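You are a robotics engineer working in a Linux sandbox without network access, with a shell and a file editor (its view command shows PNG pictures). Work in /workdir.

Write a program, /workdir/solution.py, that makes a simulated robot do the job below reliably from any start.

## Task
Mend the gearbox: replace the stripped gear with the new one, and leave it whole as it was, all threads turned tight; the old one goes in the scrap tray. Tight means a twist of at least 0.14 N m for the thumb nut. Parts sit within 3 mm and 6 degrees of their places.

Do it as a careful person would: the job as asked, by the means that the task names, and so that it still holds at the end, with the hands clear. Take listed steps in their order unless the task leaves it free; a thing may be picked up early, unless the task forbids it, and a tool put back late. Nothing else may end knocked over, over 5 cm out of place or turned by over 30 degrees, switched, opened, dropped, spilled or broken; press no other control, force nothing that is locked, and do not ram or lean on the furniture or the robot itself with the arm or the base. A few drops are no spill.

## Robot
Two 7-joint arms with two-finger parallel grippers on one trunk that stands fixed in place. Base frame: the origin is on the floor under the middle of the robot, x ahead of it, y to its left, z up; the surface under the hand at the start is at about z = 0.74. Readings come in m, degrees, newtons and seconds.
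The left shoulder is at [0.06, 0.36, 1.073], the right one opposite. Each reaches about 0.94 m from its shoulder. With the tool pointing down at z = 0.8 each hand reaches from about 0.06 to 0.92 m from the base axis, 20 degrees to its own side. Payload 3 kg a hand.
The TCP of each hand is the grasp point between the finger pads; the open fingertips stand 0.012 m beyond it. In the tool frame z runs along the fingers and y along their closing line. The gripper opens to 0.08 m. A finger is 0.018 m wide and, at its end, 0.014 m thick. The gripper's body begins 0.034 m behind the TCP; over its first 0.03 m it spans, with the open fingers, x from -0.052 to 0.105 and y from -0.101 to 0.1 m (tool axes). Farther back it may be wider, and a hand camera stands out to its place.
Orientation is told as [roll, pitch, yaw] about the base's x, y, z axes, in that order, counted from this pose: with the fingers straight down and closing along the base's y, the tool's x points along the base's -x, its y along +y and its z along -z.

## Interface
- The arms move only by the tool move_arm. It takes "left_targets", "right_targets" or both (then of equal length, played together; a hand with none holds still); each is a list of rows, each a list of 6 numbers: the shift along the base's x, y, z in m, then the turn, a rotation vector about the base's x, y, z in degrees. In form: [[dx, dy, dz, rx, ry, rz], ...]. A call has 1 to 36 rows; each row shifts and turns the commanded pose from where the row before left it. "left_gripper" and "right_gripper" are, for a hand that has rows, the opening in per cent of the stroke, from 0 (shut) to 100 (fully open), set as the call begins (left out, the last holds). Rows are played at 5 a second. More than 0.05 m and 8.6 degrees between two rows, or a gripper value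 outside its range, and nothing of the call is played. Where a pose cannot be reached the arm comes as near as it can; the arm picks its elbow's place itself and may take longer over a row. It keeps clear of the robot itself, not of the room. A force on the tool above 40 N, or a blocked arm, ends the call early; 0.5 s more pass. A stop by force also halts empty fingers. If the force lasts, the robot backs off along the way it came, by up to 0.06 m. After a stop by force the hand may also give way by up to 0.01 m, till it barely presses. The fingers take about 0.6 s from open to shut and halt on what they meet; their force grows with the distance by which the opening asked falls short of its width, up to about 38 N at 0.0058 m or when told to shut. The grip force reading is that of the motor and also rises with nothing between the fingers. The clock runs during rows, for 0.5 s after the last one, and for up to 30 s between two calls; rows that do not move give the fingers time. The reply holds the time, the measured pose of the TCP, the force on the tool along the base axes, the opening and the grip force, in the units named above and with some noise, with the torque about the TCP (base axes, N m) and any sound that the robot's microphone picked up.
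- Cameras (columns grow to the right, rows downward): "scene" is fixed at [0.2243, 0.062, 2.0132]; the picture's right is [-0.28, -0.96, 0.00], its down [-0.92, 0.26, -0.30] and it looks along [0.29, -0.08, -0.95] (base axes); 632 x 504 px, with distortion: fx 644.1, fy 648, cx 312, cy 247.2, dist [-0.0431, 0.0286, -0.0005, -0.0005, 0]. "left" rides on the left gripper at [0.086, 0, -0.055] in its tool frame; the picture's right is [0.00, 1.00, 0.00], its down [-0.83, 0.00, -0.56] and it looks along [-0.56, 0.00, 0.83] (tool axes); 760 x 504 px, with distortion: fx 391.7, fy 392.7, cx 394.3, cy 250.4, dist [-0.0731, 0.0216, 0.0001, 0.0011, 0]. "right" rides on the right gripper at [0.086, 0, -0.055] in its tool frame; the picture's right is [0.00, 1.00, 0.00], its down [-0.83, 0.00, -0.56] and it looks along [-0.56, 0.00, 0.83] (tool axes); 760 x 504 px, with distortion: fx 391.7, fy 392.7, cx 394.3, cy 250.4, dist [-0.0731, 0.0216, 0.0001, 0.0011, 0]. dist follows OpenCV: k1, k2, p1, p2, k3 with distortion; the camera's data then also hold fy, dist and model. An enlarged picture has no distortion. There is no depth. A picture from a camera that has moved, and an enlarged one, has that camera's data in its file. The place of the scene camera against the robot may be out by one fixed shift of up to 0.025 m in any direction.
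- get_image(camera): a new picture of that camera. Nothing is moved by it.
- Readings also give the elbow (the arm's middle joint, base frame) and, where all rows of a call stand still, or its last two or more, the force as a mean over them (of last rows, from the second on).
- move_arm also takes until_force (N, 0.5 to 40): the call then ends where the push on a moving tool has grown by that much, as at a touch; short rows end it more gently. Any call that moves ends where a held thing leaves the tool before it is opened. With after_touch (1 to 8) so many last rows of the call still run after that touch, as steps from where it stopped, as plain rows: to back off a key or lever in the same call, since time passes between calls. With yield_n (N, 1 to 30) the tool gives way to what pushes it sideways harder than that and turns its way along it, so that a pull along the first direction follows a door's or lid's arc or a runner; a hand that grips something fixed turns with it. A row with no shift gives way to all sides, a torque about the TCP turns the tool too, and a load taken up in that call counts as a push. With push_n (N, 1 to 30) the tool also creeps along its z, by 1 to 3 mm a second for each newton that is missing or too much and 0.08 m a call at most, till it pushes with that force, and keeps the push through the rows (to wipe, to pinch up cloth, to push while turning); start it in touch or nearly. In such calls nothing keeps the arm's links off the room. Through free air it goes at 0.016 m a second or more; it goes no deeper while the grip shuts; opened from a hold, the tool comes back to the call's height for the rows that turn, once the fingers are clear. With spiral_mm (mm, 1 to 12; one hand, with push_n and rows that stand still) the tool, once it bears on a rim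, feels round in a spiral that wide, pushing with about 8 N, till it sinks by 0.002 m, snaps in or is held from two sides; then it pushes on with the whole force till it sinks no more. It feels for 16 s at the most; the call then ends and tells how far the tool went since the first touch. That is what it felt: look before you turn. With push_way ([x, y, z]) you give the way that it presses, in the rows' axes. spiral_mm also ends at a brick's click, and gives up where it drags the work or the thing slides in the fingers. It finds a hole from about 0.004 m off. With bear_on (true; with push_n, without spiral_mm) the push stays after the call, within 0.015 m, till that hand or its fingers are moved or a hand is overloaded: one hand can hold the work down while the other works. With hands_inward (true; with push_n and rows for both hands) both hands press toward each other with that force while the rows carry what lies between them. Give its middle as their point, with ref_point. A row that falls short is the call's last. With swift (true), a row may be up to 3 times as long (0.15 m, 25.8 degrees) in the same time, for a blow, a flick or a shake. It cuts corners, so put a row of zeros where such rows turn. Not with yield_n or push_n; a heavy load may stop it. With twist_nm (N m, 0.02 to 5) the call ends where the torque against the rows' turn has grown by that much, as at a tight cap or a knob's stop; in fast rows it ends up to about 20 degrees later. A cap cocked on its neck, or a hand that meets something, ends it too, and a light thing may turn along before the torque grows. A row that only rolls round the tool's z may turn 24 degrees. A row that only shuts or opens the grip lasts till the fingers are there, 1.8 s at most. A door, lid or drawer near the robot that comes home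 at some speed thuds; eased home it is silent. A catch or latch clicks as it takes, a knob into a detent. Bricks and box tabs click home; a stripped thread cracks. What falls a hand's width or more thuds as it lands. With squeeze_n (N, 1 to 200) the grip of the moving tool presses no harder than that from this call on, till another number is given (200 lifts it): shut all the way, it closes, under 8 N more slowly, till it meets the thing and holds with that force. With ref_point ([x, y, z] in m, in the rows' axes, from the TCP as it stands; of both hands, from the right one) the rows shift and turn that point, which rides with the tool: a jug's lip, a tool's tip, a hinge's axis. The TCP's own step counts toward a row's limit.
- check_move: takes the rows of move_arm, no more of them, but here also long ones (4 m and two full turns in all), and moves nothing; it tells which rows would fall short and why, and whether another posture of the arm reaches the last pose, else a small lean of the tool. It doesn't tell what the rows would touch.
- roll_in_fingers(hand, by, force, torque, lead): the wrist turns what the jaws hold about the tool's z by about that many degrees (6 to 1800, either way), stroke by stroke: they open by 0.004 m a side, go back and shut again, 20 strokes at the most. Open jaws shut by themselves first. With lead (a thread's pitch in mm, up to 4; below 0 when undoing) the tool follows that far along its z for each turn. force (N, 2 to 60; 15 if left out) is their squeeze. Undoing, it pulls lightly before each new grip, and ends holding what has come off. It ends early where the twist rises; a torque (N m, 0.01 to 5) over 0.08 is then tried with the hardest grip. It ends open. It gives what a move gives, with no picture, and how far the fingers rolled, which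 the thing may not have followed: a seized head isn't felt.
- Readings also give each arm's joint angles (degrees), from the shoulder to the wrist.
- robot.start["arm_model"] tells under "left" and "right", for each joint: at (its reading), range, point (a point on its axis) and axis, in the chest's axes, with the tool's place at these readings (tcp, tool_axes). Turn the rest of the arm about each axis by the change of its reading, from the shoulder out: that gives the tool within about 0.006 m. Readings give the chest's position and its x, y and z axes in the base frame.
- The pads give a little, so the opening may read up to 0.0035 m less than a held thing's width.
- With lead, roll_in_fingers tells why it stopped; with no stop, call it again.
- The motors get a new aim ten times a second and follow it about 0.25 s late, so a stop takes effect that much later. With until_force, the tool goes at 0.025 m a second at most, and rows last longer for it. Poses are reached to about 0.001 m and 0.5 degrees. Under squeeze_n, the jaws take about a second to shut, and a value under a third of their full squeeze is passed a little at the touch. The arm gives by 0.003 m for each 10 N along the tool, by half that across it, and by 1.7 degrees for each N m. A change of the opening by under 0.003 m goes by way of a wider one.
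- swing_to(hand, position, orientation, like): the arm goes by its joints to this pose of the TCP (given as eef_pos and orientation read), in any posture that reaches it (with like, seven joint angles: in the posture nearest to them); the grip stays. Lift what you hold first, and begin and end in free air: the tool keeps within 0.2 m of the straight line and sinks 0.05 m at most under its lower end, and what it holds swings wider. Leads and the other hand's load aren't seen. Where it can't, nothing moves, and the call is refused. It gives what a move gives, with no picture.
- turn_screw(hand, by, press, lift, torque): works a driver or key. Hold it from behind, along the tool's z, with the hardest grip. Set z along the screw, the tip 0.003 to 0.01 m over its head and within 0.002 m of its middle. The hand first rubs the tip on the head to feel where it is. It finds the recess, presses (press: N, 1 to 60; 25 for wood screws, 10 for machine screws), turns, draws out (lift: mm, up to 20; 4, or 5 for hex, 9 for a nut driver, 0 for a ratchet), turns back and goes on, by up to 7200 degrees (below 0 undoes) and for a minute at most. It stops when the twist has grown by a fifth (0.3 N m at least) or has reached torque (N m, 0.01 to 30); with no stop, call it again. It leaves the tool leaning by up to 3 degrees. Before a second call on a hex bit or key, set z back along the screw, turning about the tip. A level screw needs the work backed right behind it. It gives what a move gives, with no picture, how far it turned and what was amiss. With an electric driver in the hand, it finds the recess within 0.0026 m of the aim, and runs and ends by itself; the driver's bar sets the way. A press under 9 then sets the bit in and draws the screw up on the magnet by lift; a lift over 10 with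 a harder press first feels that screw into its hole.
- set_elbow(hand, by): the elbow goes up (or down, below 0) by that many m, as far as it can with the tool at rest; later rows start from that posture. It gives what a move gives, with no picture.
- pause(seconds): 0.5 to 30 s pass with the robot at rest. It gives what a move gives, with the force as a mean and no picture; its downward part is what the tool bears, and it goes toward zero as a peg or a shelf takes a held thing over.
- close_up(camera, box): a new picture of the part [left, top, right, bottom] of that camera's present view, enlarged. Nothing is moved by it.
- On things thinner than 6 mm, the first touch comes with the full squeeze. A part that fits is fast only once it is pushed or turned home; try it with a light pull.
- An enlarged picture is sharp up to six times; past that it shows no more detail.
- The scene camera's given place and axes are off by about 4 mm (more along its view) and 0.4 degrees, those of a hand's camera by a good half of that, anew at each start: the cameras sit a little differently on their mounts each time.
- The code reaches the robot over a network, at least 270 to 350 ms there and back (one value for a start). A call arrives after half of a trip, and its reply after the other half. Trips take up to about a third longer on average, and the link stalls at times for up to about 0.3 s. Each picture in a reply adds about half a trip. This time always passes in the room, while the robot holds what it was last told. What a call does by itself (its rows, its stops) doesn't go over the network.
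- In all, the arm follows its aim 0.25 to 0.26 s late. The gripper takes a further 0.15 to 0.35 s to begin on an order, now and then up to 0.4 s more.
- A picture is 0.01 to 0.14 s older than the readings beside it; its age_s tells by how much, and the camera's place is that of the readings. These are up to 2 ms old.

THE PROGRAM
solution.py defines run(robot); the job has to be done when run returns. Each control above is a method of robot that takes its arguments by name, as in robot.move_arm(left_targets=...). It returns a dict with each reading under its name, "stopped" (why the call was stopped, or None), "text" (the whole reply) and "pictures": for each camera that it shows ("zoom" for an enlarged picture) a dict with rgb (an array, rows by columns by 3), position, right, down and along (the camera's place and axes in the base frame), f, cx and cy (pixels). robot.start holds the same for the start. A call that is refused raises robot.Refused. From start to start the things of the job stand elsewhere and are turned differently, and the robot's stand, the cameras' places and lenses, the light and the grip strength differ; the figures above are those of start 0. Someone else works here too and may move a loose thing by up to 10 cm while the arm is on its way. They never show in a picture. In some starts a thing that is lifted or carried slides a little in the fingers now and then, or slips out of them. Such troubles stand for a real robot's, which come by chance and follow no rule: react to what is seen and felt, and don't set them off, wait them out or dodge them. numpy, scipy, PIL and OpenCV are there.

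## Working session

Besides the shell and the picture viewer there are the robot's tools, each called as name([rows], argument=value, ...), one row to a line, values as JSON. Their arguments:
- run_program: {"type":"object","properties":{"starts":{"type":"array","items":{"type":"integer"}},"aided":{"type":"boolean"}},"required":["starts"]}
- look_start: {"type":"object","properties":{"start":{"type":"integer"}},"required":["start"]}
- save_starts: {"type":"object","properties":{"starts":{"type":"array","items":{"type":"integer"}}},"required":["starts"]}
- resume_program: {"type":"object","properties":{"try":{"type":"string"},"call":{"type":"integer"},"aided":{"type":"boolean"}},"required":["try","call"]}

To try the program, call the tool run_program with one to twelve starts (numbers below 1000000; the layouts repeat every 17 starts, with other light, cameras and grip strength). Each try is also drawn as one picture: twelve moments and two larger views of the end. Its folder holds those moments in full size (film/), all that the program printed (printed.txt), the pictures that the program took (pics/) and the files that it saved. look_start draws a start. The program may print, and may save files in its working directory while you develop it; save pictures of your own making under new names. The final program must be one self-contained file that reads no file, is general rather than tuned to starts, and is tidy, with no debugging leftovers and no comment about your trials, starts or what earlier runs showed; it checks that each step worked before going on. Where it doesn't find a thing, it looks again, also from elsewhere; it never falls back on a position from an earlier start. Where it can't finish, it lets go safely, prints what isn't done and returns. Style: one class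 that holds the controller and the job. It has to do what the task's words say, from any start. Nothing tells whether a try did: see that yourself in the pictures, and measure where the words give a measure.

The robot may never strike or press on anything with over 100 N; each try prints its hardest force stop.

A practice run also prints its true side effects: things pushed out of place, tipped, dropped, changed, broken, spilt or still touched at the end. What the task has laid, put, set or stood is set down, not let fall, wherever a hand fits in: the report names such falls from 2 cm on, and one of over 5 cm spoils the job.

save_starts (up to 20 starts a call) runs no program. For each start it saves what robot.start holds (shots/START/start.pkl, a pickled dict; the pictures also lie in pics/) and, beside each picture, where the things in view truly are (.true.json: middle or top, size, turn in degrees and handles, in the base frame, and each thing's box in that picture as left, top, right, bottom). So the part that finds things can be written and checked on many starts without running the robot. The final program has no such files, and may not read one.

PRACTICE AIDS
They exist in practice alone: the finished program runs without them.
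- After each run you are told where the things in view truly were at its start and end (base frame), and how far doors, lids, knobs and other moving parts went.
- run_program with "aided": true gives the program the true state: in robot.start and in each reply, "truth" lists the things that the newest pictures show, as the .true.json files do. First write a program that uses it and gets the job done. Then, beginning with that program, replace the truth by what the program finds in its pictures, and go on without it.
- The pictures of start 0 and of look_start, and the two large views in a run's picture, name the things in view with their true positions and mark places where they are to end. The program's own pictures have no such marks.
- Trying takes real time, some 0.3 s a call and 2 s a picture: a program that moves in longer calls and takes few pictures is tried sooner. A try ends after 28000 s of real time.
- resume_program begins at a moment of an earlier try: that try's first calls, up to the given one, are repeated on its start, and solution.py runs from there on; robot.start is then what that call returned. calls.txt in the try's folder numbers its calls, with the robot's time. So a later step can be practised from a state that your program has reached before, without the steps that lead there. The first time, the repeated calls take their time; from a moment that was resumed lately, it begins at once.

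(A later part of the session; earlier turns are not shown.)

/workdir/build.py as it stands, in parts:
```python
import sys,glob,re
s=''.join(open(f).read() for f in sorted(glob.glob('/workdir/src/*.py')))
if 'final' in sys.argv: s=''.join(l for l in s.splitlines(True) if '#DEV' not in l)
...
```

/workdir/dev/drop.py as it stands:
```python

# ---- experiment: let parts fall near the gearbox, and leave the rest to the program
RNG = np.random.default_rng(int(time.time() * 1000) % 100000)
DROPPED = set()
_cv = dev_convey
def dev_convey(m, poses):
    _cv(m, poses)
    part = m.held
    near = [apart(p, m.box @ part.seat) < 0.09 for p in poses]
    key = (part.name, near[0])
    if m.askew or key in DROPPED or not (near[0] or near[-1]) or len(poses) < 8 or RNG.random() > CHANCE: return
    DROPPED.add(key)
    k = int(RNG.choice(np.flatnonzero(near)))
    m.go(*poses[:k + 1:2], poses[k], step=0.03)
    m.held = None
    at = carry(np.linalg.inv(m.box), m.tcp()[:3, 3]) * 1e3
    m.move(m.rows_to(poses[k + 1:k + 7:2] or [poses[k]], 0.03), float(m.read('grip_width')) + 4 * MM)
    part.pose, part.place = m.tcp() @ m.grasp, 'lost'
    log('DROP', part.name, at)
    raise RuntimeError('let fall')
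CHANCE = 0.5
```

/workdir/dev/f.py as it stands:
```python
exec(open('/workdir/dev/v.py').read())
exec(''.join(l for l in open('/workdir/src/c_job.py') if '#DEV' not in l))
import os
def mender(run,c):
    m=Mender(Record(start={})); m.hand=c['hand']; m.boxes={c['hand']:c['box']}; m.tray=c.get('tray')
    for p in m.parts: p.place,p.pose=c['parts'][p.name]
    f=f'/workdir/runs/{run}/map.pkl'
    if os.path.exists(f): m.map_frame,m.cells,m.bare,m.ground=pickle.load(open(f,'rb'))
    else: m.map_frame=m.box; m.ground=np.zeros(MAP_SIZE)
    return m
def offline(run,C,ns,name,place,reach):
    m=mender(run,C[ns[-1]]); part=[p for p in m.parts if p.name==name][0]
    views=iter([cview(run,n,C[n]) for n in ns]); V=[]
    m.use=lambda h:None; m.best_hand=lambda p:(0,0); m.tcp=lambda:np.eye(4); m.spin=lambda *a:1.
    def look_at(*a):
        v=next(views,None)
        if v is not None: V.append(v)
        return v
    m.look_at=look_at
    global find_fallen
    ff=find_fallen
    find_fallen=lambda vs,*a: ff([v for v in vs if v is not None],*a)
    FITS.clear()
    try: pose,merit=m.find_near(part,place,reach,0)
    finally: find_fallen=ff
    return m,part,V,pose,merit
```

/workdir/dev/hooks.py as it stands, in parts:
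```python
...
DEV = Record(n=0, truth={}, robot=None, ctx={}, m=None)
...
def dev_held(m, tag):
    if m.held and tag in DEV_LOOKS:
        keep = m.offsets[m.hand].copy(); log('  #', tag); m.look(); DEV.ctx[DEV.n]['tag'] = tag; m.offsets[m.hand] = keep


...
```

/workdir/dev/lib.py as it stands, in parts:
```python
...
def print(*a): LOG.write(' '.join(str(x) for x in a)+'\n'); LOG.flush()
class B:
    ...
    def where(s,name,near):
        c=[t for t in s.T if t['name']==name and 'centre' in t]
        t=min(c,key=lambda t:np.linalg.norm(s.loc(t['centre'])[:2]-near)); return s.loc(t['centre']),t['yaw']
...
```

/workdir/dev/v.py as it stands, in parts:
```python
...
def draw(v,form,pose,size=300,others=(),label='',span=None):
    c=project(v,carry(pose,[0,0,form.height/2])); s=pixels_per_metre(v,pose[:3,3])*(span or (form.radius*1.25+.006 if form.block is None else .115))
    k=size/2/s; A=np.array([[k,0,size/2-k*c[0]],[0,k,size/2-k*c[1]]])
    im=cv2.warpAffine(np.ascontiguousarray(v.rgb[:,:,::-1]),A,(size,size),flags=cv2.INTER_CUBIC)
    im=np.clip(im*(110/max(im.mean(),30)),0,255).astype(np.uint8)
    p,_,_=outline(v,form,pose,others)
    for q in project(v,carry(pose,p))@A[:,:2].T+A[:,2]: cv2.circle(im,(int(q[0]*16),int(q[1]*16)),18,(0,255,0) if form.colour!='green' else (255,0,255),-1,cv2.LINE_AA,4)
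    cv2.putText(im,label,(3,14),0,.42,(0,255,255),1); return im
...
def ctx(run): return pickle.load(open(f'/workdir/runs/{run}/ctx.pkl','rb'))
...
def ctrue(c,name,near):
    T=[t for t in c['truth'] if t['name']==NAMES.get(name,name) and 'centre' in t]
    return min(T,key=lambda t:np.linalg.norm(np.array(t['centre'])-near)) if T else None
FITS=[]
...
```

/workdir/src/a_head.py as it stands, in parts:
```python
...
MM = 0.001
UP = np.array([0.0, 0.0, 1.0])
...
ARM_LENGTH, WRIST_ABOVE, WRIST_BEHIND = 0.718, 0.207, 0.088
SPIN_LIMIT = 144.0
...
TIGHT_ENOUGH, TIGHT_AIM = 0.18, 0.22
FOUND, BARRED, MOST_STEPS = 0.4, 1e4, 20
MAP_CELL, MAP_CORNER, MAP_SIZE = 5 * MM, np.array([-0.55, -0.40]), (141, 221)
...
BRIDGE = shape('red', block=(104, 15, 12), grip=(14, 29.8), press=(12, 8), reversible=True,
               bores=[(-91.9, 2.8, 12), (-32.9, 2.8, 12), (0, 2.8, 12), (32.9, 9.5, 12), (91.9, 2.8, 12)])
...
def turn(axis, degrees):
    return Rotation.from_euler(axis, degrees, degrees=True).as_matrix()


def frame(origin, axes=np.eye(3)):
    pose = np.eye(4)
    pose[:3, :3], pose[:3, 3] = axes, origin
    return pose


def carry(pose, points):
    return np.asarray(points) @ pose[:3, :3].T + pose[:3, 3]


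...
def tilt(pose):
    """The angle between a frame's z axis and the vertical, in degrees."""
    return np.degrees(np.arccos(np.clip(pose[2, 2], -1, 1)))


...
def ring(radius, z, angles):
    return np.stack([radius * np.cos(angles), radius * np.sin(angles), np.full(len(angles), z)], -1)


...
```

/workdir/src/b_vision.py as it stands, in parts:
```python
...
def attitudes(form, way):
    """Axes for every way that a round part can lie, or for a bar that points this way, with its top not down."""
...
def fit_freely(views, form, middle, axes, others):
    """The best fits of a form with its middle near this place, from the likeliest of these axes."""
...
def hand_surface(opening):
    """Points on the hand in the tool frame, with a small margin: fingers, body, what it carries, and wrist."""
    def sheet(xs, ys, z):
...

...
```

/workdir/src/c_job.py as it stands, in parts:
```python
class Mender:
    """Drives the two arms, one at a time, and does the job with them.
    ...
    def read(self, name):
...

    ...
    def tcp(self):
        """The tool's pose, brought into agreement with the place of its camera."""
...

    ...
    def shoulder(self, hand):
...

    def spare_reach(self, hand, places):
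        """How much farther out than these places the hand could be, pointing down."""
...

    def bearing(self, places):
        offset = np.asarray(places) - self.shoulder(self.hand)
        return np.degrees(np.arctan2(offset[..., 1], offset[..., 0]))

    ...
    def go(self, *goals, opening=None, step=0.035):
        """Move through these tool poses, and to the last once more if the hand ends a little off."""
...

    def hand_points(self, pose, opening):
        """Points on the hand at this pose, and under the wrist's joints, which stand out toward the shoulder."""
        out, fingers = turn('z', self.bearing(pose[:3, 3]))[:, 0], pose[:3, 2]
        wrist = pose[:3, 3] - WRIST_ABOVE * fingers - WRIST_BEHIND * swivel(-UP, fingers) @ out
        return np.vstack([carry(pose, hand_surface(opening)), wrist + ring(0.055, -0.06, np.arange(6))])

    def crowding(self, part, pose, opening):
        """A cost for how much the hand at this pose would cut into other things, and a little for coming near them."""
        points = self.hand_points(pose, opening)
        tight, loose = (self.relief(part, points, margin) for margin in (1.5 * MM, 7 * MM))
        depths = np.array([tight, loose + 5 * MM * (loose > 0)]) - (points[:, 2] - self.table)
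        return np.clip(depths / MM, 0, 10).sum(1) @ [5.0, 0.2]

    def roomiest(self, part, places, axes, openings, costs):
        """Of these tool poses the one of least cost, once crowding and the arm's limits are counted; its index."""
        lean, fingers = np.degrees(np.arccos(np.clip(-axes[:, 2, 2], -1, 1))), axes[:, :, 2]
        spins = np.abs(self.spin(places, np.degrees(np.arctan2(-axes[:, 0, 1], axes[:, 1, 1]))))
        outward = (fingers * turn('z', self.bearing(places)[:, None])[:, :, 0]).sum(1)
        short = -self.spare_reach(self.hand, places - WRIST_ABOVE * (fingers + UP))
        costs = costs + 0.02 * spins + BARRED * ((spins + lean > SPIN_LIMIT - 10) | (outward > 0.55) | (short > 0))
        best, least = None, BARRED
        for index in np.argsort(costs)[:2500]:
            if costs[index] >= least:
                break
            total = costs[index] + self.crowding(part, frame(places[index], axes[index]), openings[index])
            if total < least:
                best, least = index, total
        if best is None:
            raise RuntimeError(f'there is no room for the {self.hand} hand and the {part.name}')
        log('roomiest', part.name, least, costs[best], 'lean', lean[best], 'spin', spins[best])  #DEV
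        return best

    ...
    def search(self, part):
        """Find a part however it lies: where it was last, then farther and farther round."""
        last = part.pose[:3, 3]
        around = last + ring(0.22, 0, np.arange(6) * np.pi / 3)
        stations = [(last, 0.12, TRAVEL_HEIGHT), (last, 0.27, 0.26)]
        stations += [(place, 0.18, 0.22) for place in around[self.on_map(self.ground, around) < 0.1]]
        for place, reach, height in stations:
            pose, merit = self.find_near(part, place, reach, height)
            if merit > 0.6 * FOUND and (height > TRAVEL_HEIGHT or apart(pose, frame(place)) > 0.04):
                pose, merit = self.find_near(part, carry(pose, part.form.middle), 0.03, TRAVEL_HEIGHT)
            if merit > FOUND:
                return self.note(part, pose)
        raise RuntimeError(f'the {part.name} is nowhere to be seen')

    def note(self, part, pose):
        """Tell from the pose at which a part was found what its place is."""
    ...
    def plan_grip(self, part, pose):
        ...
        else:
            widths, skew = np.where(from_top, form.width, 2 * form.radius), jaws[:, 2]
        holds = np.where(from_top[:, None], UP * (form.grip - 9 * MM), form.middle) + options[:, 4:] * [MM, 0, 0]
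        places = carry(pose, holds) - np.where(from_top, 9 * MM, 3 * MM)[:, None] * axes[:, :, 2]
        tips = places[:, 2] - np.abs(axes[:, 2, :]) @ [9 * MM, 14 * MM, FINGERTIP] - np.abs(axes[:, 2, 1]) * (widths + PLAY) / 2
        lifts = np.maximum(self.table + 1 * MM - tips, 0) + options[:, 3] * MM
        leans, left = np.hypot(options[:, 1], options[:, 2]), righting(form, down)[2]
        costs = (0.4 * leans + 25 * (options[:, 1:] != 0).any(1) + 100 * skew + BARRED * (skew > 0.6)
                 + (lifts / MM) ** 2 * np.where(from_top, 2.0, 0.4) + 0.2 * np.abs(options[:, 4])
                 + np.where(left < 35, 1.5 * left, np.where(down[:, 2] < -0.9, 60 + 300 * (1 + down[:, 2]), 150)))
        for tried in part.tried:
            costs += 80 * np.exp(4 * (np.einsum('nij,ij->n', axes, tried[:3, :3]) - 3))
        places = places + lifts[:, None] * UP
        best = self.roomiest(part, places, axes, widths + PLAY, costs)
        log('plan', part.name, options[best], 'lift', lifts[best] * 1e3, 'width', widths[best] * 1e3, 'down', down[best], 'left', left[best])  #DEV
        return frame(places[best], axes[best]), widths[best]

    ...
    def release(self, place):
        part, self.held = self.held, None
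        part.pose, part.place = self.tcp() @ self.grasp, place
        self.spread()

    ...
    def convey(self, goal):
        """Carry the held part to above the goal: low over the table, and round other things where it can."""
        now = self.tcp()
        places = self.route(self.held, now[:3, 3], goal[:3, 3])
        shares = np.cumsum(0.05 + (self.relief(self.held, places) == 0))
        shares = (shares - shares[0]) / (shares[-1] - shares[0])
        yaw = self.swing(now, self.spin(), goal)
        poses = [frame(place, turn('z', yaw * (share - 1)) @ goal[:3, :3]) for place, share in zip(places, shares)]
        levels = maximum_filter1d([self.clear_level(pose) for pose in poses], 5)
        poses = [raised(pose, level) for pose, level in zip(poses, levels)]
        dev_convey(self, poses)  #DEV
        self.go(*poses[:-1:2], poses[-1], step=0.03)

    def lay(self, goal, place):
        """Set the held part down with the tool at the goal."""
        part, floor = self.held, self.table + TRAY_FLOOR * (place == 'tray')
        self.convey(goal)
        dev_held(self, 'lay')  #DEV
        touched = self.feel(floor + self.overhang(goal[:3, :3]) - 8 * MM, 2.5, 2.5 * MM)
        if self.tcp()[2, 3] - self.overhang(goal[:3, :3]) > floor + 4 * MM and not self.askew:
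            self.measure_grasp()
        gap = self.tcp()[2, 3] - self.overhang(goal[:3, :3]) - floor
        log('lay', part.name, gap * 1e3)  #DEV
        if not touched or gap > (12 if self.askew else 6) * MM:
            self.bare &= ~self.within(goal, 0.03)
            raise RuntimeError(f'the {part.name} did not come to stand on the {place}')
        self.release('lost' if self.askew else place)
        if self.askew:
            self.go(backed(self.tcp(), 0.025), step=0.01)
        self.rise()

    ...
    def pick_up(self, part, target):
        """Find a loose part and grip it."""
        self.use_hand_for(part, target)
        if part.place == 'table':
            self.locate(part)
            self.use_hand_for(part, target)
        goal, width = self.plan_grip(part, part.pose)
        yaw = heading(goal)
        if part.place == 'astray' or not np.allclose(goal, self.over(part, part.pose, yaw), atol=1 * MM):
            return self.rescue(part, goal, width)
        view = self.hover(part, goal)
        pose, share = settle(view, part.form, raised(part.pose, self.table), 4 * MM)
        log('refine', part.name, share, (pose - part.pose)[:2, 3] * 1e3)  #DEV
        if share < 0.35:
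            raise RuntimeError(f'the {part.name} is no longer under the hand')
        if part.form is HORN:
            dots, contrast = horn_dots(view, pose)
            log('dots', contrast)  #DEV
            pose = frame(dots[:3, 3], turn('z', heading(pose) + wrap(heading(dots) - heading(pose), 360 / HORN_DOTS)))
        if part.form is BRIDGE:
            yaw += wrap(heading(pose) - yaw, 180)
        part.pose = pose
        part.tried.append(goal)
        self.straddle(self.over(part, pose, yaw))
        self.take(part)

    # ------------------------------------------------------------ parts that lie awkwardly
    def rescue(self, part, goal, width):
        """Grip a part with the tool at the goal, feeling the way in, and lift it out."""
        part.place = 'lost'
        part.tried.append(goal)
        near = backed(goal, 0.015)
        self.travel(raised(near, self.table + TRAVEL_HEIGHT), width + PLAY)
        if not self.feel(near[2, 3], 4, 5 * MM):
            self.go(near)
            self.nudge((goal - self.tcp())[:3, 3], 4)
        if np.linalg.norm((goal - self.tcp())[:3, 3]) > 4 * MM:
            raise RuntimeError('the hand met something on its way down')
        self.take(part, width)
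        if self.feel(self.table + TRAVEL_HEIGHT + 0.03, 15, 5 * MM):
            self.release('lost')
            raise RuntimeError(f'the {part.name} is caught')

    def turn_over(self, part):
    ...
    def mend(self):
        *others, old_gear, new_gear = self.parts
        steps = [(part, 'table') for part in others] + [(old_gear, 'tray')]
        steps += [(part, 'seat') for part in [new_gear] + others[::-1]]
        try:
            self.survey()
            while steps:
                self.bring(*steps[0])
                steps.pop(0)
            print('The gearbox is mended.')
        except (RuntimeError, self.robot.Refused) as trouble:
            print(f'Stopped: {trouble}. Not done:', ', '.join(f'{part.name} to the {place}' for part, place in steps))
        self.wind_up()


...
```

```bash
cd /workdir && grep -A32 -m1 'DROP' runs/019_start3/log.txt | tail -18 | cut -c1-260; grep -B12 -m1 'did not close' runs/019_start15/log.txt | cut -c1-200; cat > dev/t15.py <<'E'
exec(open('/workdir/dev/f.py').read())
run=sys.argv[1]; C=ctx(run); ims=[]
for n in map(int,sys.argv[2:]):
    c=C[n]; F=c['found']; name=c['part']; t0=time.time()
    m,part,V,pose,merit=offline(run,C,F['ns'],name,F['place'],F['reach'])
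    T=[ctrue(C[k],name,F['place']) for k in F['ns']]; t=[x for x in T if x][0]
    print(n,name,'%.1fs'%(time.time()-t0),round(merit,2),None if pose is None else ((carry(pose,UP*part.form.height/2)-t['centre'])*1e3,round(tilt(pose))),t['tilt'])
    for mid,p,s,col,ok in sorted(FITS,key=lambda f:-f[3]*(f[2]-.4).sum())[:12:2]: print('    ',((mid-t['centre'])*1e3).round(),((carry(p,UP*part.form.height/2)-t['centre'])*1e3).round(),round(tilt(p)),'share %.2f ev %.1f col %.2f'%(s.mean(),col*(s-.4).sum(),col),ok)
    if pose is None: pose=frame(np.array(t['centre'])-UP*part.form.height/2)
    ims+=[draw(v,part.form,pose,300,label=f'{n} {name}',span=.05 if part.form.block is None else None) for v in V]
sheet(ims,4)
E
python dev/t15.py 019_start15 230 406 478
```

```text
  114 238.8 r0 seconds=0.5 [143.8  21.9 139.5] y-51.6 j79 F[1 0 0] T0.02 w79.7 g0 
  115 look ['find_near'] offset [ 0.9  -0.12 -0.65]
FOUND 115 right nut merit 0.81 at [164.25  41.34  10.35] tilt 89.88 | true [164.33  40.27   9.74] 90
== right nut astray -> table
roomiest right nut 97.06 93.06 lean 28.00 spin 38.41
plan right nut [210   0 -28   0   0] lift 2.82 width 21.00 down [-0.85 -0.28  0.45] left 16.88
  116 249.0 r11 gripper=43.8 [170.2  34.7 139. ] y32.0 j8 F[-1  0  0] T-0.02 w35.4 g0 
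  117 254.2 r22 until=4 [170.8  35.4  29.3] y31.9 j10 F[-1  1  1] T0.01 w35.4 g0 
  118 255.3 r1  [170.7  34.   29.3] y31.9 j10 F[0 0 1] T-0.04 w35.4 g0 
  119 257.4 r6 until=4 [165.7  38.8  16. ] y31.9 j10 F[1 0 0] T0.01 w35.4 g0 
  120 258.7 r1 squeeze=30 gripper=0 [165.7  38.8  16. ] y31.9 j10 F[0 0 0] T0.04 w22.2 g33 
  121 265.8 r31 until=15 [166.1  38.8 171.5] y31.9 j6 F[0 0 0] T0.01 w22.2 g33 
roomiest right nut 30.11 30.11 lean 45.00 spin 42.80
convey [166,39,80] [204,39,56] [217,37,53]
  122 270.7 r22  [166.1  38.9 118.4] y31.8 j-8 F[0 0 0] T-0.04 w22.2 g33  right hand out of reach, approached as far as the arm can: row 6 (row 6: the arm is stretched; short by 0.008 m and 6.0 degrees)
TROUBLE the right hand did not arrive (out of reach)
  123 272.0 r1  [166.1  38.  139.8] y31.8 j-8 F[-1  0  1] T-0.02 w22.2 g33 
  124 273.6 r2  [166.4  39.3 139. ] y32.0 j-1 F[0 0 0] T0.02 w22.2 g33 
== stripped gear astray -> tray
  407 1002.8 r13 gripper=100 [ -38.3 -131.1  139.4] y77.5 j-17 F[1 0 0] T-0.03 w79.4 g0 
  408 1004.0 r0 seconds=0.5 [ -37.8 -130.8  140.4] y77.3 j-17 F[ 1 -1  0] T0.01 w79.4 g0 
  409 look ['locate_tray'] offset [-0.48 -0.53 -0.65]
tray [-0.4   0.33]
roomiest stripped gear 41.93 39.81 lean 14.00 spin 49.68
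plan stripped gear [210 -14   0   0   0] lift 0.00 width 16.50 down [-0.37 -0.08  0.92] left 0.00
  410 1007.9 r10 gripper=38.1 [-23.4 -58.4 140. ] y149.8 j-91 F[0 1 0] T0.0 w31.0 g0 
  411 1012.5 r19 until=4 [-23.6 -58.7  47.4] y149.6 j-89 F[0 1 1] T-0.01 w31.0 g0 
  412 1013.5 r1  [-23.7 -58.4  46. ] y149.9 j-90 F[0 1 0] T-0.03 w31.0 g0 
  413 1015.4 r5 until=4 [-27.9 -56.6  30.3] y149.9 j-90 F[1 0 1] T0.0 w31.0 g0 
  414 1016.8 r1 squeeze=30 gripper=0 [-27.6 -56.3  30.5] y149.9 j-90 F[0 0 1] T-0.03 w0.0 g26 
TROUBLE the fingers did not close on the stripped gear
230 output gear 33.0s 0.37 (array([-0.73, -0.61, -0.24]), 2) 0
     [  1.  -3. -13.] [ -3.  -4. -29.] 173 share 0.62 ev 62.9 col 0.99 False
     [  1.  -3. -13.] [ -4.   2. -29.] 170 share 0.62 ev 60.9 col 0.99 False
     [  1.  -3. -13.] [-1. -1. -0.] 2 share 0.52 ev 45.7 col 0.71 True
     [  1.  -3. -13.] [ -5.  -3. -29.] 170 share 0.56 ev 45.7 col 0.99 False
     [  1.  -3. -13.] [-0. -2. -4.] 13 share 0.43 ev 16.4 col 0.92 False
     [  1.  -3. -13.] [ 0. -2. -5.] 14 share 0.40 ev -2.0 col 0.94 False
406 stripped gear 9.2s 0.6 (array([-0.37, -0.78,  0.58]), 29) 30
     [-1.  1. -2.] [-0. -1.  1.] 29 share 0.61 ev 71.2 col 0.98 True
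     [-1.  1. -2.] [-0. -1.  1.] 29 share 0.57 ev 56.6 col 0.98 True
     [-1.  1. -2.] [-2.  4. -7.] 151 share 0.56 ev 55.4 col 0.99 True
     [-1.  1. -2.] [-0. -0.  1.] 35 share 0.51 ev 40.3 col 0.98 True
     [-1.  1. -2.] [-3.  5. -8.] 163 share 0.44 ev 13.7 col 0.98 True
     [-1.  1. -2.] [-1.  2. -6.] 150 share 0.43 ev 10.8 col 0.98 True
478 new gear 25.8s 0.0 None 41
     [-29. -51. -70.] [-32. -61. -76.] 104 share 0.64 ev 3.3 col 0.97 False
     [-29. -51. -70.] [-39. -55. -73.] 60 share 0.47 ev 1.0 col 0.91 False
     [-29. -51. -70.] [-39. -56. -73.] 60 share 0.44 ev 0.6 col 0.91 False
     [-29. -51. -70.] [-31. -59. -78.] 120 share 0.41 ev 0.2 col 0.96 False
     [-29. -51. -70.] [-40. -56. -75.] 75 share 0.00 ev -0.4 col 0.89 False
     [-20. -99. -70.] [ -31. -106.  -77.] 105 share 0.00 ev -0.4 col 0.96 False
```

View /workdir/pics/m.png

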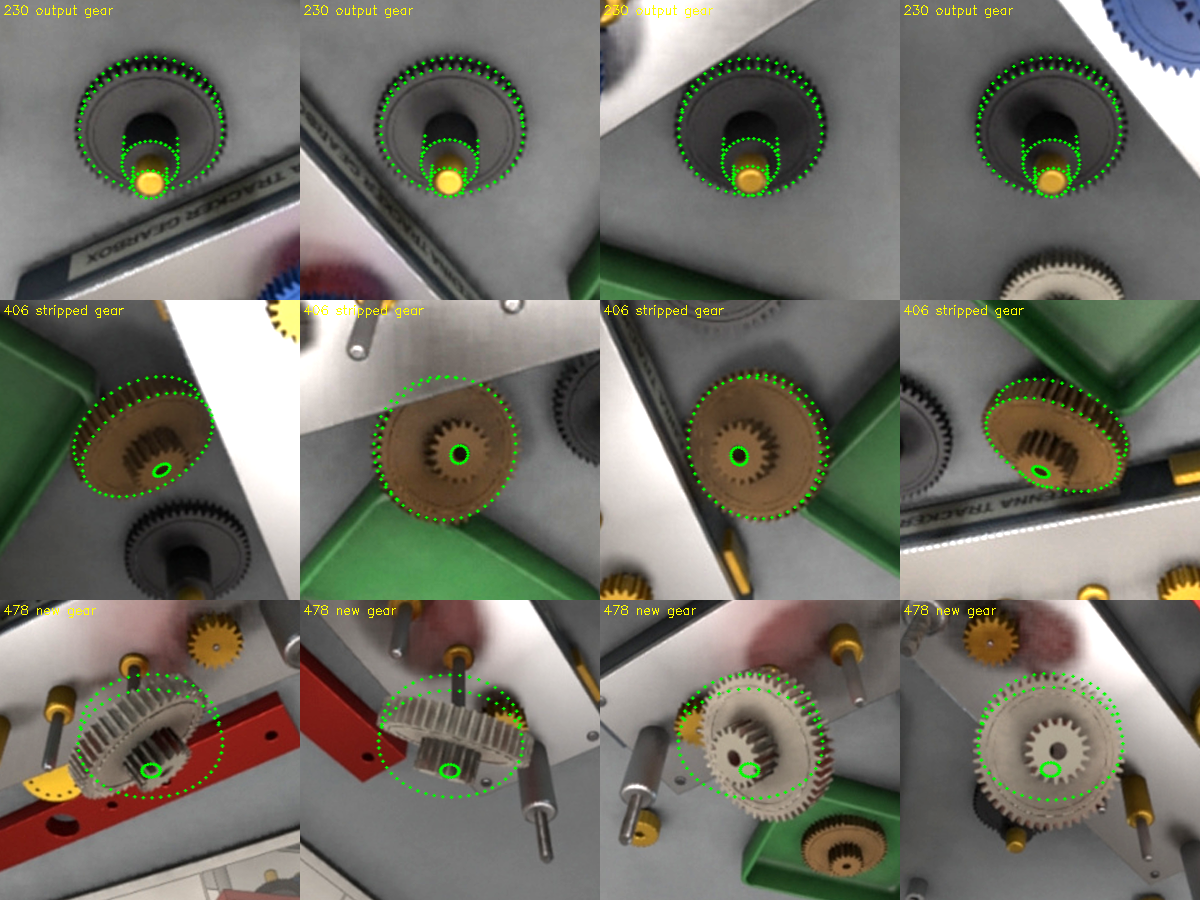

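```bash
cd /workdir && cat > dev/ed.py <<'E'
class Ed:
    def __init__(s,f): s.f='/workdir/src/'+{'a':'a_head.py','b':'b_vision.py','c':'c_job.py'}[f]; s.s=open(s.f).read()
    def swap(s,first,nxt,new):
        a=s.s.index(first); b=s.s.index(nxt,a+1); s.s=s.s[:a]+new+s.s[b:]
    def rep(s,a,b):
        assert s.s.count(a)==1,(s.s.count(a),a); s.s=s.s.replace(a,b)
    def save(s): open(s.f,'w').write(s.s)
E
python - <<'E'
exec(open('/workdir/dev/ed.py').read())
e=Ed('c')
e.rep('''    def bearing(''','''    def wrist(self, places, fingers):
        """Where the wrist's joints meet, for a TCP at these places with the fingers pointing these ways."""
        behind = places - WRIST_ABOVE * fingers
        out = np.cross(fingers, np.cross(behind - self.shoulder(self.hand), fingers))
        return behind - WRIST_BEHIND * out / np.linalg.norm(out, axis=-1, keepdims=True)

    def bearing(''')
e.swap("    def hand_points(","    def crowding(",'''    def hand_points(self, pose, opening):
        """Points on the hand at this pose, and under the wrist's joints."""
        joints = self.wrist(pose[:3, 3], pose[:3, 2]) + ring(0.055, -0.06, np.arange(6))
        return np.vstack([carry(pose, hand_surface(opening)), joints])

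''')
e.swap("        short = -self.spare_reach(self.hand, places - WRIST","        best, least = None, BARRED",'''        short = np.linalg.norm(self.wrist(places, fingers) - self.shoulder(self.hand), axis=1) - ARM_LENGTH + 0.03 * (lean > 5)
        costs = costs + 0.02 * spins + BARRED * ((spins + lean > SPIN_LIMIT - 10) | (outward > 0.55) | (short > 0))
        for tried in part.tried:
            like = np.einsum('nij,ij->n', axes, tried[:3, :3]) - 3 - np.linalg.norm(places - tried[:3, 3], axis=1) / 0.2
            costs += 80 * np.exp(4 * like)
''')
e.rep('''        for tried in part.tried:
            costs += 80 * np.exp(4 * (np.einsum('nij,ij->n', axes, tried[:3, :3]) - 3))
''','')
e.rep("+ (lifts / MM) ** 2 * np.where(from_top, 2.0, 0.4) + 0.2 * np.abs(options[:, 4])","+ (lifts / MM) ** 2 * np.where(from_top, 2.0, 0.4) + 300 * (1 - down[:, 2]) * from_top + 0.2 * np.abs(options[:, 4])")
e.rep('''        poses = [frame(place, turn('z', yaw * (share - 1)) @ goal[:3, :3]) for place, share in zip(places, shares)]
''','''        poses = [frame(place, turn('z', yaw * share) @ now[:3, :3]) for place, share in zip(places, shares)] + [goal]
''')
e.rep("self.go(*poses[:-1:2], poses[-1], step=0.03)","self.go(*poses[:-2:2], *poses[-2 if self.askew else -1:], step=0.03)")
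e.rep('''        self.convey(goal)
        dev_held(self, 'lay')  #DEV
''','''        part.tried.append(goal)
        self.convey(goal)
        dev_held(self, 'lay')  #DEV
''')
e.rep("part.pose, part.place = self.tcp() @ self.grasp, place\n","part.pose, part.place, part.tried = self.tcp() @ self.grasp, place, []\n")
e.rep('''                return self.note(part, pose)
        raise RuntimeError(''','''                return self.note(part, pose)
        raise LookupError(''')
e.rep("except (RuntimeError, self.robot.Refused) as trouble:","except (RuntimeError, LookupError, self.robot.Refused) as trouble:")
e.rep('''            self.release('lost')
            raise RuntimeError(f'the {part.name} is caught')''','''            self.release('lost')
            part.tried.append(goal)
            raise RuntimeError(f'the {part.name} is caught')''')
e.save()
e=Ed('a'); e.rep("0.4, 1e4, 20","0.4, 1e4, 16"); e.save()
E
cat > dev/seed.py <<'E'

# ---- experiment: seed the free fit with the true middle, to practise the handling and to collect pictures
def find_fallen(views, form, places, others, could_lie):
    m = DEV.m; part = [p for p in m.parts if p.name == DEV.part][0]
    key = {'horn': 'round horn', 'right nut': 'thumb nut', 'left nut': 'thumb nut', 'bridge': 'red bridge', 'sleeve': 'spacer sleeve'}.get(part.name, part.name)
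    ts = [t for n in sorted(DEV.ctx)[-4:] for t in DEV.ctx[n]['truth'] if t['name'] == key and 'centre' in t]
    ts = [t for t in ts if not any(f is form and np.linalg.norm(at[:3, 3] - t['centre']) < 0.015 for f, at in others)]
    if not ts: return None, 0.0
    t = ts[0]; c = np.array(t['centre'])
    if form is BRIDGE:
        axes = [a for s in (-20, -10, 0, 10, 20) for a in attitudes(form, turn('ZY', [t['yaw'], s])[:, 0])]
    else:
        axes = attitudes(form, None)
    tl = min(t['tilt'], 180 - t['tilt']) if form.reversible else t['tilt']
    axes = [a for a in axes if abs(tilt(a) - tl) < 12]
    best, most = None, -1e9
    for mid_axes in [axes]:
        middle = c - (UP * (form.height / 2) - form.middle) * np.cos(np.radians(tl))
        for pose, support in fit_freely(views, form, middle, mid_axes, others if form is BRIDGE else ()):
            score = (support - 0.4).sum() - 20 * np.linalg.norm(carry(pose, UP * form.height / 2) - c) / MM - 3 * abs(tilt(pose) - tl)
            if score > most: best, most = pose, score
    return best, 0.9
_ask = Mender.ask
def ask(self, *a, **k):
    if DEV.n > 1400 and not getattr(DEV, 'capped', 0): DEV.capped = 1; raise LookupError('dev cap')
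    return _ask(self, *a, **k)
Mender.ask = ask
E
python build.py dev/drop.py dev/seed.py
```

```text
1810 lines
```

run_program(starts=[3,0,2,5,7,11], aided=true)

```text
start 3: the program ran to its end; ended at 1694 s after 744 calls; force stops 0; side effects: none; picture: runs/020_start3/film.png
truly, at the start (base frame, m): new gear middle [0.628, -0.137, 0.749], turned -129.0 degrees; spacer sleeve middle [0.782, 0.082, 0.796], turned -103.0 degrees; blue gear middle [0.775, 0.049, 0.792], turned -103.0 degrees; output gear middle [0.768, 0.017, 0.81], turned -103.0 degrees; red bridge middle [0.775, 0.049, 0.81], turned -103.0 degrees; thumb nut middle [0.795, 0.139, 0.822], turned -103.0 degrees; thumb nut middle [0.755, -0.04, 0.822], turned -103.0 degrees; round horn middle [0.768, 0.017, 0.826], turned -103.0 degrees; stripped gear middle [0.782, 0.082, 0.781], turned -103.0 degrees; scrap tray top [0.669, 0.057, 0.744], turned 116.0 degrees; lithium cell middle [0.538, -0.298, 0.778], turned -103.0 degrees; lithium cell middle [0.577, -0.307, 0.778], turned -103.0 degrees; lithium cell middle [0.527, -0.345, 0.778], turned -103.0 degrees; lithium cell middle [0.616, -0.316, 0.778], turned -103.0 degrees; lithium cell middle [0.566, -0.354, 0.778], turned -103.0 degrees; lithium cell middle [0.655, -0.324, 0.778], turned -103.0 degrees
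truly, at the end (base frame, m): new gear middle [0.628, -0.137, 0.749], turned -129.0 degrees; spacer sleeve middle [0.628, 0.109, 0.75], turned 153.0 degrees; blue gear middle [0.676, -0.072, 0.75], turned 140.0 degrees; output gear middle [0.718, -0.159, 0.758], turned -137.0 degrees; red bridge middle [0.676, 0.245, 0.746], turned -117.0 degrees; thumb nut middle [0.74, 0.213, 0.746], turned -94.0 degrees; thumb nut middle [0.786, -0.127, 0.746], turned -103.0 degrees; round horn middle [0.598, -0.048, 0.746], turned 2.0 degrees; stripped gear middle [0.782, 0.081, 0.781], turned -103.0 degrees; scrap tray top [0.671, 0.092, 0.744], turned 117.0 degrees; lithium cell middle [0.527, -0.345, 0.778], turned -103.0 degrees; lithium cell middle [0.566, -0.354, 0.778], turned -103.0 degrees; lithium cell middle [0.538, -0.298, 0.778], turned -103.0 degrees; lithium cell middle [0.605, -0.362, 0.778], turned -103.0 degrees; lithium cell middle [0.577, -0.307, 0.778], turned -103.0 degrees; pack lid middle [0.497, -0.524, 0.749], turned -103.0 degrees
let fall; trying again
let fall; trying again
let fall; trying again
the hand met something on its way down; trying again
the fingers did not close on the blue gear; trying again
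the hand met something on its way down; trying again
the hand met something on its way down; trying again
let fall; trying again
the hand met something on its way down; trying again
the hand met something on its way down; trying again
the hand met something on its way down; trying again
the hand met something on its way down; trying again
the hand met something on its way down; trying again
the hand met something on its way down; trying again
Stopped: row 1 steps farther than a row can; nothing moved. Not done: sleeve to the table, stripped gear to the tray, new gear to the seat, sleeve to the seat, blue gear to the seat, output gear to the seat, bridge to the seat, left nut to the seat, right nut to the seat, horn to the seat

start 0: the program ran to its end; ended at 1194 s after 552 calls; force stops 0; side effects: pan gear out on the floor; picture: runs/020_start0/film.png
truly, at the start (base frame, m): new gear middle [0.725, -0.149, 0.749], turned 80.0 degrees; blue gear middle [0.675, -0.001, 0.792], turned -103.0 degrees; output gear middle [0.668, -0.033, 0.81], turned -103.0 degrees; red bridge middle [0.675, -0.001, 0.81], turned -103.0 degrees; thumb nut middle [0.695, 0.089, 0.822], turned -103.0 degrees; thumb nut middle [0.655, -0.091, 0.822], turned -103.0 degrees; round horn middle [0.668, -0.033, 0.826], turned -103.0 degrees; stripped gear middle [0.682, 0.031, 0.781], turned -103.0 degrees; scrap tray top [0.531, 0.032, 0.744], turned 157.0 degrees; lithium cell middle [0.555, -0.375, 0.778], turned -103.0 degrees; lithium cell middle [0.516, -0.366, 0.778], turned -103.0 degrees; lithium cell middle [0.477, -0.357, 0.778], turned -103.0 degrees; lithium cell middle [0.544, -0.421, 0.778], turned -103.0 degrees; silver thumb nut middle [0.66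, -0.387, 0.746], turned -103.0 degrees; lithium cell middle [0.438, -0.348, 0.778], turned -103.0 degrees; lithium cell middle [0.466, -0.404, 0.778], turned -103.0 degrees
truly, at the end (base frame, m): new gear middle [0.682, 0.032, 0.781], turned 66.0 degrees; spacer sleeve middle [0.682, 0.032, 0.796], turned -146.0 degrees; blue gear middle [0.675, -0.001, 0.792], turned -16.0 degrees; output gear middle [0.435, -0.404, 0.018], turned -84.0 degrees; red bridge middle [0.752, 0.05, 0.746], turned -102.0 degrees; thumb nut middle [0.669, 0.126, 0.746], turned -17.0 degrees; thumb nut middle [0.582, -0.155, 0.746], turned 82.0 degrees; round horn middle [0.767, -0.065, 0.746], turned -41.0 degrees; stripped gear middle [0.53, 0.031, 0.753], turned -88.0 degrees; scrap tray top [0.53, 0.032, 0.744], turned 156.0 degrees; lithium cell middle [0.466, -0.404, 0.778], turned -103.0 degrees; lithium cell middle [0.505, -0.413, 0.778], turned -103.0 degrees; lithium cell middle [0.427, -0.395, 0.778], turned -103.0 degrees; lithium cell middle [0.477, -0.357, 0.778], turned -103.0 degrees; lithium cell middle [0.544, -0.421, 0.778], turned -103.0 degrees; lithium cell middle [0.516, -0.366, 0.778], turned -103.0 degrees
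let fall; trying again
let fall; trying again
let fall; trying again
let fall; trying again
the blue gear slipped out of the fingers; trying again
let fall; trying again
the sleeve is no longer under the hand; trying again
there is no room for the right hand and the output gear; trying again
there is no room for the right hand and the output gear; trying again
there is no room for the right hand and the output gear; trying again
there is no room for the right hand and the output gear; trying again
there is no room for the right hand and the output gear; trying again
there is no room for the right hand and the output gear; trying again
there is no room for the right hand and the output gear; trying again
there is no room for the right hand and the output gear; trying again
there is no room for the right hand and the output gear; trying again
there is no room for the right hand and the output gear; trying again
there is no room for the right hand and the output gear; trying again
there is no room for the right hand and the output gear; trying again
there is no room for the right hand and the output gear; trying again
there is no room for the right hand and the output gear; trying again
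there is no room for the right hand and the output gear; trying again
there is no room for the right hand and the output gear; trying again
Stopped: the output gear could not be brought to the seat. Not done: output gear to the seat, bridge to the seat, left nut to the seat, right nut to the seat, horn to the seat

start 2: the program ran to its end; ended at 924 s after 447 calls; force stops 0; side effects: none; picture: runs/020_start2/film.png
truly, at the start (base frame, m): new gear middle [0.821, -0.139, 0.749], turned -24.0 degrees; blue gear middle [0.725, -0.051, 0.792], turned -103.0 degrees; output gear middle [0.718, -0.083, 0.81], turned -103.0 degrees; red bridge middle [0.725, -0.051, 0.81], turned -103.0 degrees; thumb nut middle [0.745, 0.039, 0.822], turned -103.0 degrees; thumb nut middle [0.705, -0.14, 0.822], turned -103.0 degrees; round horn middle [0.718, -0.083, 0.826], turned -103.0 degrees; stripped gear middle [0.732, -0.018, 0.781], turned -103.0 degrees; scrap tray top [0.579, -0.094, 0.744], turned 115.0 degrees; lithium cell middle [0.566, -0.416, 0.778], turned -103.0 degrees; lithium cell middle [0.527, -0.407, 0.778], turned -103.0 degrees; lithium cell middle [0.605, -0.424, 0.778], turned -103.0 degrees; lithium cell middle [0.488, -0.398, 0.778], turned -103.0 degrees; lithium cell middle [0.555, -0.462, 0.778], turned -103.0 degrees; lithium cell middle [0.516, -0.454, 0.778], turned -103.0 degrees; lithium cell middle [0.594, -0.471, 0.778], turned -103.0 degrees
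truly, at the end (base frame, m): new gear middle [0.821, -0.139, 0.749], turned -24.0 degrees; spacer sleeve middle [0.692, 0.028, 0.746], turned 174.0 degrees; blue gear middle [0.777, -0.123, 0.75], turned -118.0 degrees; output gear middle [0.629, -0.212, 0.758], turned -103.0 degrees; red bridge middle [0.657, 0.109, 0.746], turned -103.0 degrees; thumb nut middle [0.718, 0.074, 0.746], turned -16.0 degrees; thumb nut middle [0.76, -0.213, 0.746], turned -94.0 degrees; round horn middle [0.629, -0.053, 0.746], turned -58.0 degrees; stripped gear middle [0.732, -0.018, 0.781], turned -102.0 degrees; scrap tray top [0.579, -0.094, 0.744], turned 115.0 degrees; lithium cell middle [0.477, -0.445, 0.778], turned -103.0 degrees; lithium cell middle [0.488, -0.398, 0.778], turned -103.0 degrees; lithium cell middle [0.516, -0.454, 0.778], turned -103.0 degrees; lithium cell middle [0.527, -0.407, 0.778], turned -103.0 degrees; lithium cell middle [0.555, -0.462, 0.778], turned -103.0 degrees; lithium cell middle [0.566, -0.416, 0.778], turned -103.0 degrees
let fall; trying again
let fall; trying again
let fall; trying again
let fall; trying again
the fingers did not close on the sleeve; trying again
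the fingers did not close on the sleeve; trying again
the hand met something on its way down; trying again
the fingers did not close on the sleeve; trying again
the hand met something on its way down; trying again
the hand met something on its way down; trying again
the hand met something on its way down; trying again
Stopped: the sleeve could not be brought to the table. Not done: sleeve to the table, stripped gear to the tray, new gear to the seat, sleeve to the seat, blue gear to the seat, output gear to the seat, bridge to the seat, left nut to the seat, right nut to the seat, horn to the seat

start 5: the program ran to its end; ended at 1363 s after 646 calls; force stops 0; side effects: none; picture: runs/020_start5/film.png
truly, at the start (base frame, m): new gear middle [0.612, -0.339, 0.749], turned 13.0 degrees; blue gear middle [0.625, -0.101, 0.792], turned -103.0 degrees; output gear middle [0.618, -0.133, 0.81], turned -103.0 degrees; red bridge middle [0.625, -0.101, 0.81], turned -103.0 degrees; thumb nut middle [0.645, -0.011, 0.822], turned -103.0 degrees; thumb nut middle [0.605, -0.191, 0.822], turned -103.0 degrees; round horn middle [0.618, -0.133, 0.826], turned -103.0 degrees; stripped gear middle [0.632, -0.069, 0.781], turned -103.0 degrees; scrap tray top [0.489, -0.046, 0.744], turned -48.0 degrees; lithium cell middle [0.505, -0.475, 0.778], turned -103.0 degrees; lithium cell middle [0.466, -0.466, 0.778], turned -103.0 degrees; lithium cell middle [0.427, -0.457, 0.778], turned -103.0 degrees; lithium cell middle [0.494, -0.521, 0.778], turned -103.0 degrees; lithium cell middle [0.388, -0.448, 0.778], turned -103.0 degrees; lithium cell middle [0.455, -0.513, 0.778], turned -103.0 degrees; lithium cell middle [0.416, -0.504, 0.778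], turned -103.0 degrees
truly, at the end (base frame, m): new gear middle [0.632, -0.068, 0.781], turned -47.0 degrees; spacer sleeve middle [0.69, -0.093, 0.746], turned -89.0 degrees; blue gear middle [0.681, -0.129, 0.75], turned -143.0 degrees; output gear middle [0.527, -0.277, 0.758], turned 143.0 degrees; red bridge middle [0.53, -0.091, 0.746], turned -120.0 degrees; thumb nut middle [0.625, 0.076, 0.746], turned -1.0 degrees; thumb nut middle [0.628, -0.228, 0.746], turned -12.0 degrees; round horn middle [0.702, -0.212, 0.746], turned -163.0 degrees; stripped gear middle [0.467, -0.031, 0.753], turned -127.0 degrees; scrap tray top [0.467, -0.035, 0.744], turned -44.0 degrees; lithium cell middle [0.466, -0.466, 0.778], turned -103.0 degrees; lithium cell middle [0.505, -0.475, 0.778], turned -103.0 degrees; lithium cell middle [0.427, -0.457, 0.778], turned -103.0 degrees; lithium cell middle [0.388, -0.448, 0.778], turned -103.0 degrees; lithium cell middle [0.455, -0.513, 0.778], turned -103.0 degrees; lithium cell middle [0.494, -0.521, 0.778], turned -103.0 degrees
let fall; trying again
let fall; trying again
let fall; trying again
the output gear slipped out of the fingers; trying again
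let fall; trying again
let fall; trying again
let fall; trying again
let fall; trying again
the hand met something on its way down; trying again
the hand met something on its way down; trying again
the hand met something on its way down; trying again
the fingers did not close on the sleeve; trying again
the hand met something on its way down; trying again
the fingers did not close on the sleeve; trying again
the hand met something on its way down; trying again
Stopped: the sleeve could not be brought to the seat. Not done: sleeve to the seat, blue gear to the seat, output gear to the seat, bridge to the seat, left nut to the seat, right nut to the seat, horn to the seat

start 7: the program ran to its end; ended at 1573 s after 743 calls; force stops 0; side effects: none; picture: runs/020_start7/film.png
truly, at the start (base frame, m): new gear middle [0.525, -0.169, 0.749], turned -29.0 degrees; blue gear middle [0.625, -0.101, 0.792], turned -103.0 degrees; output gear middle [0.618, -0.133, 0.81], turned -103.0 degrees; red bridge middle [0.625, -0.101, 0.81], turned -103.0 degrees; thumb nut middle [0.645, -0.011, 0.822], turned -103.0 degrees; thumb nut middle [0.605, -0.19, 0.822], turned -103.0 degrees; round horn middle [0.618, -0.133, 0.826], turned -103.0 degrees; stripped gear middle [0.632, -0.068, 0.781], turned -103.0 degrees; scrap tray top [0.557, 0.099, 0.744], turned -103.0 degrees; motor driver module middle [0.57, 0.305, 0.76], turned -13.0 degrees; scrap tray middle [0.557, 0.099, 0.751], turned -103.0 degrees; red fuse middle [0.63, 0.292, 0.758], turned -13.0 degrees; lithium cell middle [0.505, -0.474, 0.778], turned -103.0 degrees; radio module middle [0.582, 0.358, 0.761], turned -103.0 degrees; lithium cell middle [0.466, -0.466, 0.778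], turned -103.0 degrees; regulator module middle [0.642, 0.344, 0.76], turned 77.0 degrees
truly, at the end (base frame, m): new gear middle [0.632, -0.068, 0.781], turned 3.0 degrees; spacer sleeve middle [0.614, -0.064, 0.786], turned -134.0 degrees; blue gear middle [0.625, -0.1, 0.792], turned -164.0 degrees; output gear middle [0.459, -0.191, 0.758], turned -86.0 degrees; red bridge middle [0.685, -0.114, 0.746], turned -106.0 degrees; thumb nut middle [0.694, 0.067, 0.746], turned 107.0 degrees; thumb nut middle [0.532, -0.243, 0.746], turned 92.0 degrees; round horn middle [0.506, -0.083, 0.746], turned -58.0 degrees; stripped gear middle [0.557, 0.104, 0.753], turned -57.0 degrees; scrap tray top [0.557, 0.099, 0.744], turned -103.0 degrees; lithium cell middle [0.466, -0.466, 0.778], turned -103.0 degrees; lithium cell middle [0.505, -0.474, 0.778], turned -103.0 degrees; lithium cell middle [0.427, -0.457, 0.778], turned -103.0 degrees; lithium cell middle [0.388, -0.448, 0.778], turned -103.0 degrees; lithium cell middle [0.455, -0.512, 0.778], turned -103.0 degrees; lithium cell middle [0.494, -0.521, 0.778], turned -103.0 degrees
let fall; trying again
let fall; trying again
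let fall; trying again
let fall; trying again
let fall; trying again
let fall; trying again
the hand met something on its way down; trying again
the hand met something on its way down; trying again
the hand met something on its way down; trying again
the hand met something on its way down; trying again
the hand met something on its way down; trying again
the hand met something on its way down; trying again
the hand met something on its way down; trying again
Stopped: the bridge could not be brought to the seat. Not done: bridge to the seat, left nut to the seat, right nut to the seat, horn to the seat

start 11: the program ran to its end; ended at 2254 s after 1193 calls; force stops 1, the hardest at 40 N; side effects: pan horn on the floor; picture: runs/020_start11/film.png
truly, at the start (base frame, m): new gear middle [0.599, -0.136, 0.749], turned -155.0 degrees; blue gear middle [0.675, 0.049, 0.792], turned -103.0 degrees; output gear middle [0.668, 0.017, 0.81], turned -103.0 degrees; red bridge middle [0.675, 0.049, 0.81], turned -103.0 degrees; thumb nut middle [0.695, 0.139, 0.822], turned -103.0 degrees; thumb nut middle [0.655, -0.04, 0.822], turned -103.0 degrees; round horn middle [0.668, 0.017, 0.826], turned -103.0 degrees; stripped gear middle [0.682, 0.082, 0.781], turned -103.0 degrees; scrap tray top [0.629, 0.211, 0.744], turned -176.0 degrees; scrap tray middle [0.629, 0.211, 0.751], turned -176.0 degrees; lithium cell middle [0.555, -0.324, 0.778], turned -103.0 degrees; lithium cell middle [0.516, -0.316, 0.778], turned -103.0 degrees; lithium cell middle [0.544, -0.371, 0.778], turned -103.0 degrees; lithium cell middle [0.505, -0.362, 0.778], turned -103.0 degrees; lithium cell middle [0.477, -0.307, 0.778], turned -103.0 degrees; silver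 thumb nut middle [0.66, -0.337, 0.746], turned -103.0 degrees
truly, at the end (base frame, m): new gear middle [0.599, -0.136, 0.749], turned -155.0 degrees; blue gear middle [0.675, 0.049, 0.792], turned -103.0 degrees; output gear middle [0.667, 0.017, 0.81], turned -103.0 degrees; red bridge middle [0.675, 0.049, 0.81], turned -103.0 degrees; thumb nut middle [0.695, 0.139, 0.822], turned -103.0 degrees; thumb nut middle [0.655, -0.04, 0.822], turned -103.0 degrees; stripped gear middle [0.682, 0.082, 0.781], turned -103.0 degrees; scrap tray top [0.629, 0.211, 0.744], turned -176.0 degrees; lithium cell middle [0.505, -0.362, 0.778], turned -103.0 degrees; lithium cell middle [0.466, -0.354, 0.778], turned -103.0 degrees; lithium cell middle [0.544, -0.371, 0.778], turned -103.0 degrees; lithium cell middle [0.427, -0.345, 0.778], turned -103.0 degrees; lithium cell middle [0.516, -0.316, 0.778], turned -103.0 degrees; lithium cell middle [0.477, -0.307, 0.778], turned -103.0 degrees; lithium cell middle [0.555, -0.324, 0.778], turned -103.0 degrees; lithium cell middle [0.438, -0.298, 0.778], turned -103.0 degrees
let fall; trying again
the right hand did not arrive (stopped in row 4 (right hand): the force on the tool passed its limit at 40 N (the readings are from after the stop); the commanded pose is now the measured one); trying again
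the right hand did not arrive (out of reach); trying again
the right hand did not arrive (out of reach); trying again
the right hand did not arrive (out of reach); trying again
the right hand did not arrive (out of reach); trying again
the right hand did not arrive (out of reach); trying again
the right hand did not arrive (out of reach); trying again
the right hand did not arrive (out of reach); trying again
the right hand did not arrive (out of reach); trying again
the right hand did not arrive (out of reach); trying again
the right hand did not arrive (out of reach); trying again
the right hand did not arrive (out of reach); trying again
the right hand did not arrive (out of reach); trying again
the right hand did not arrive (out of reach); trying again
the right hand did not arrive (out of reach); trying again
Stopped: the horn could not be brought to the table. Not done: horn to the table, right nut to the table, left nut to the table, bridge to the table, output gear to the table, blue gear to the table, sleeve to the table, stripped gear to the tray, new gear to the seat, sleeve to the seat, blue gear to the seat, output gear to the seat, bridge to the seat, left nut to the seat, right nut to the seat, horn to the seat
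```

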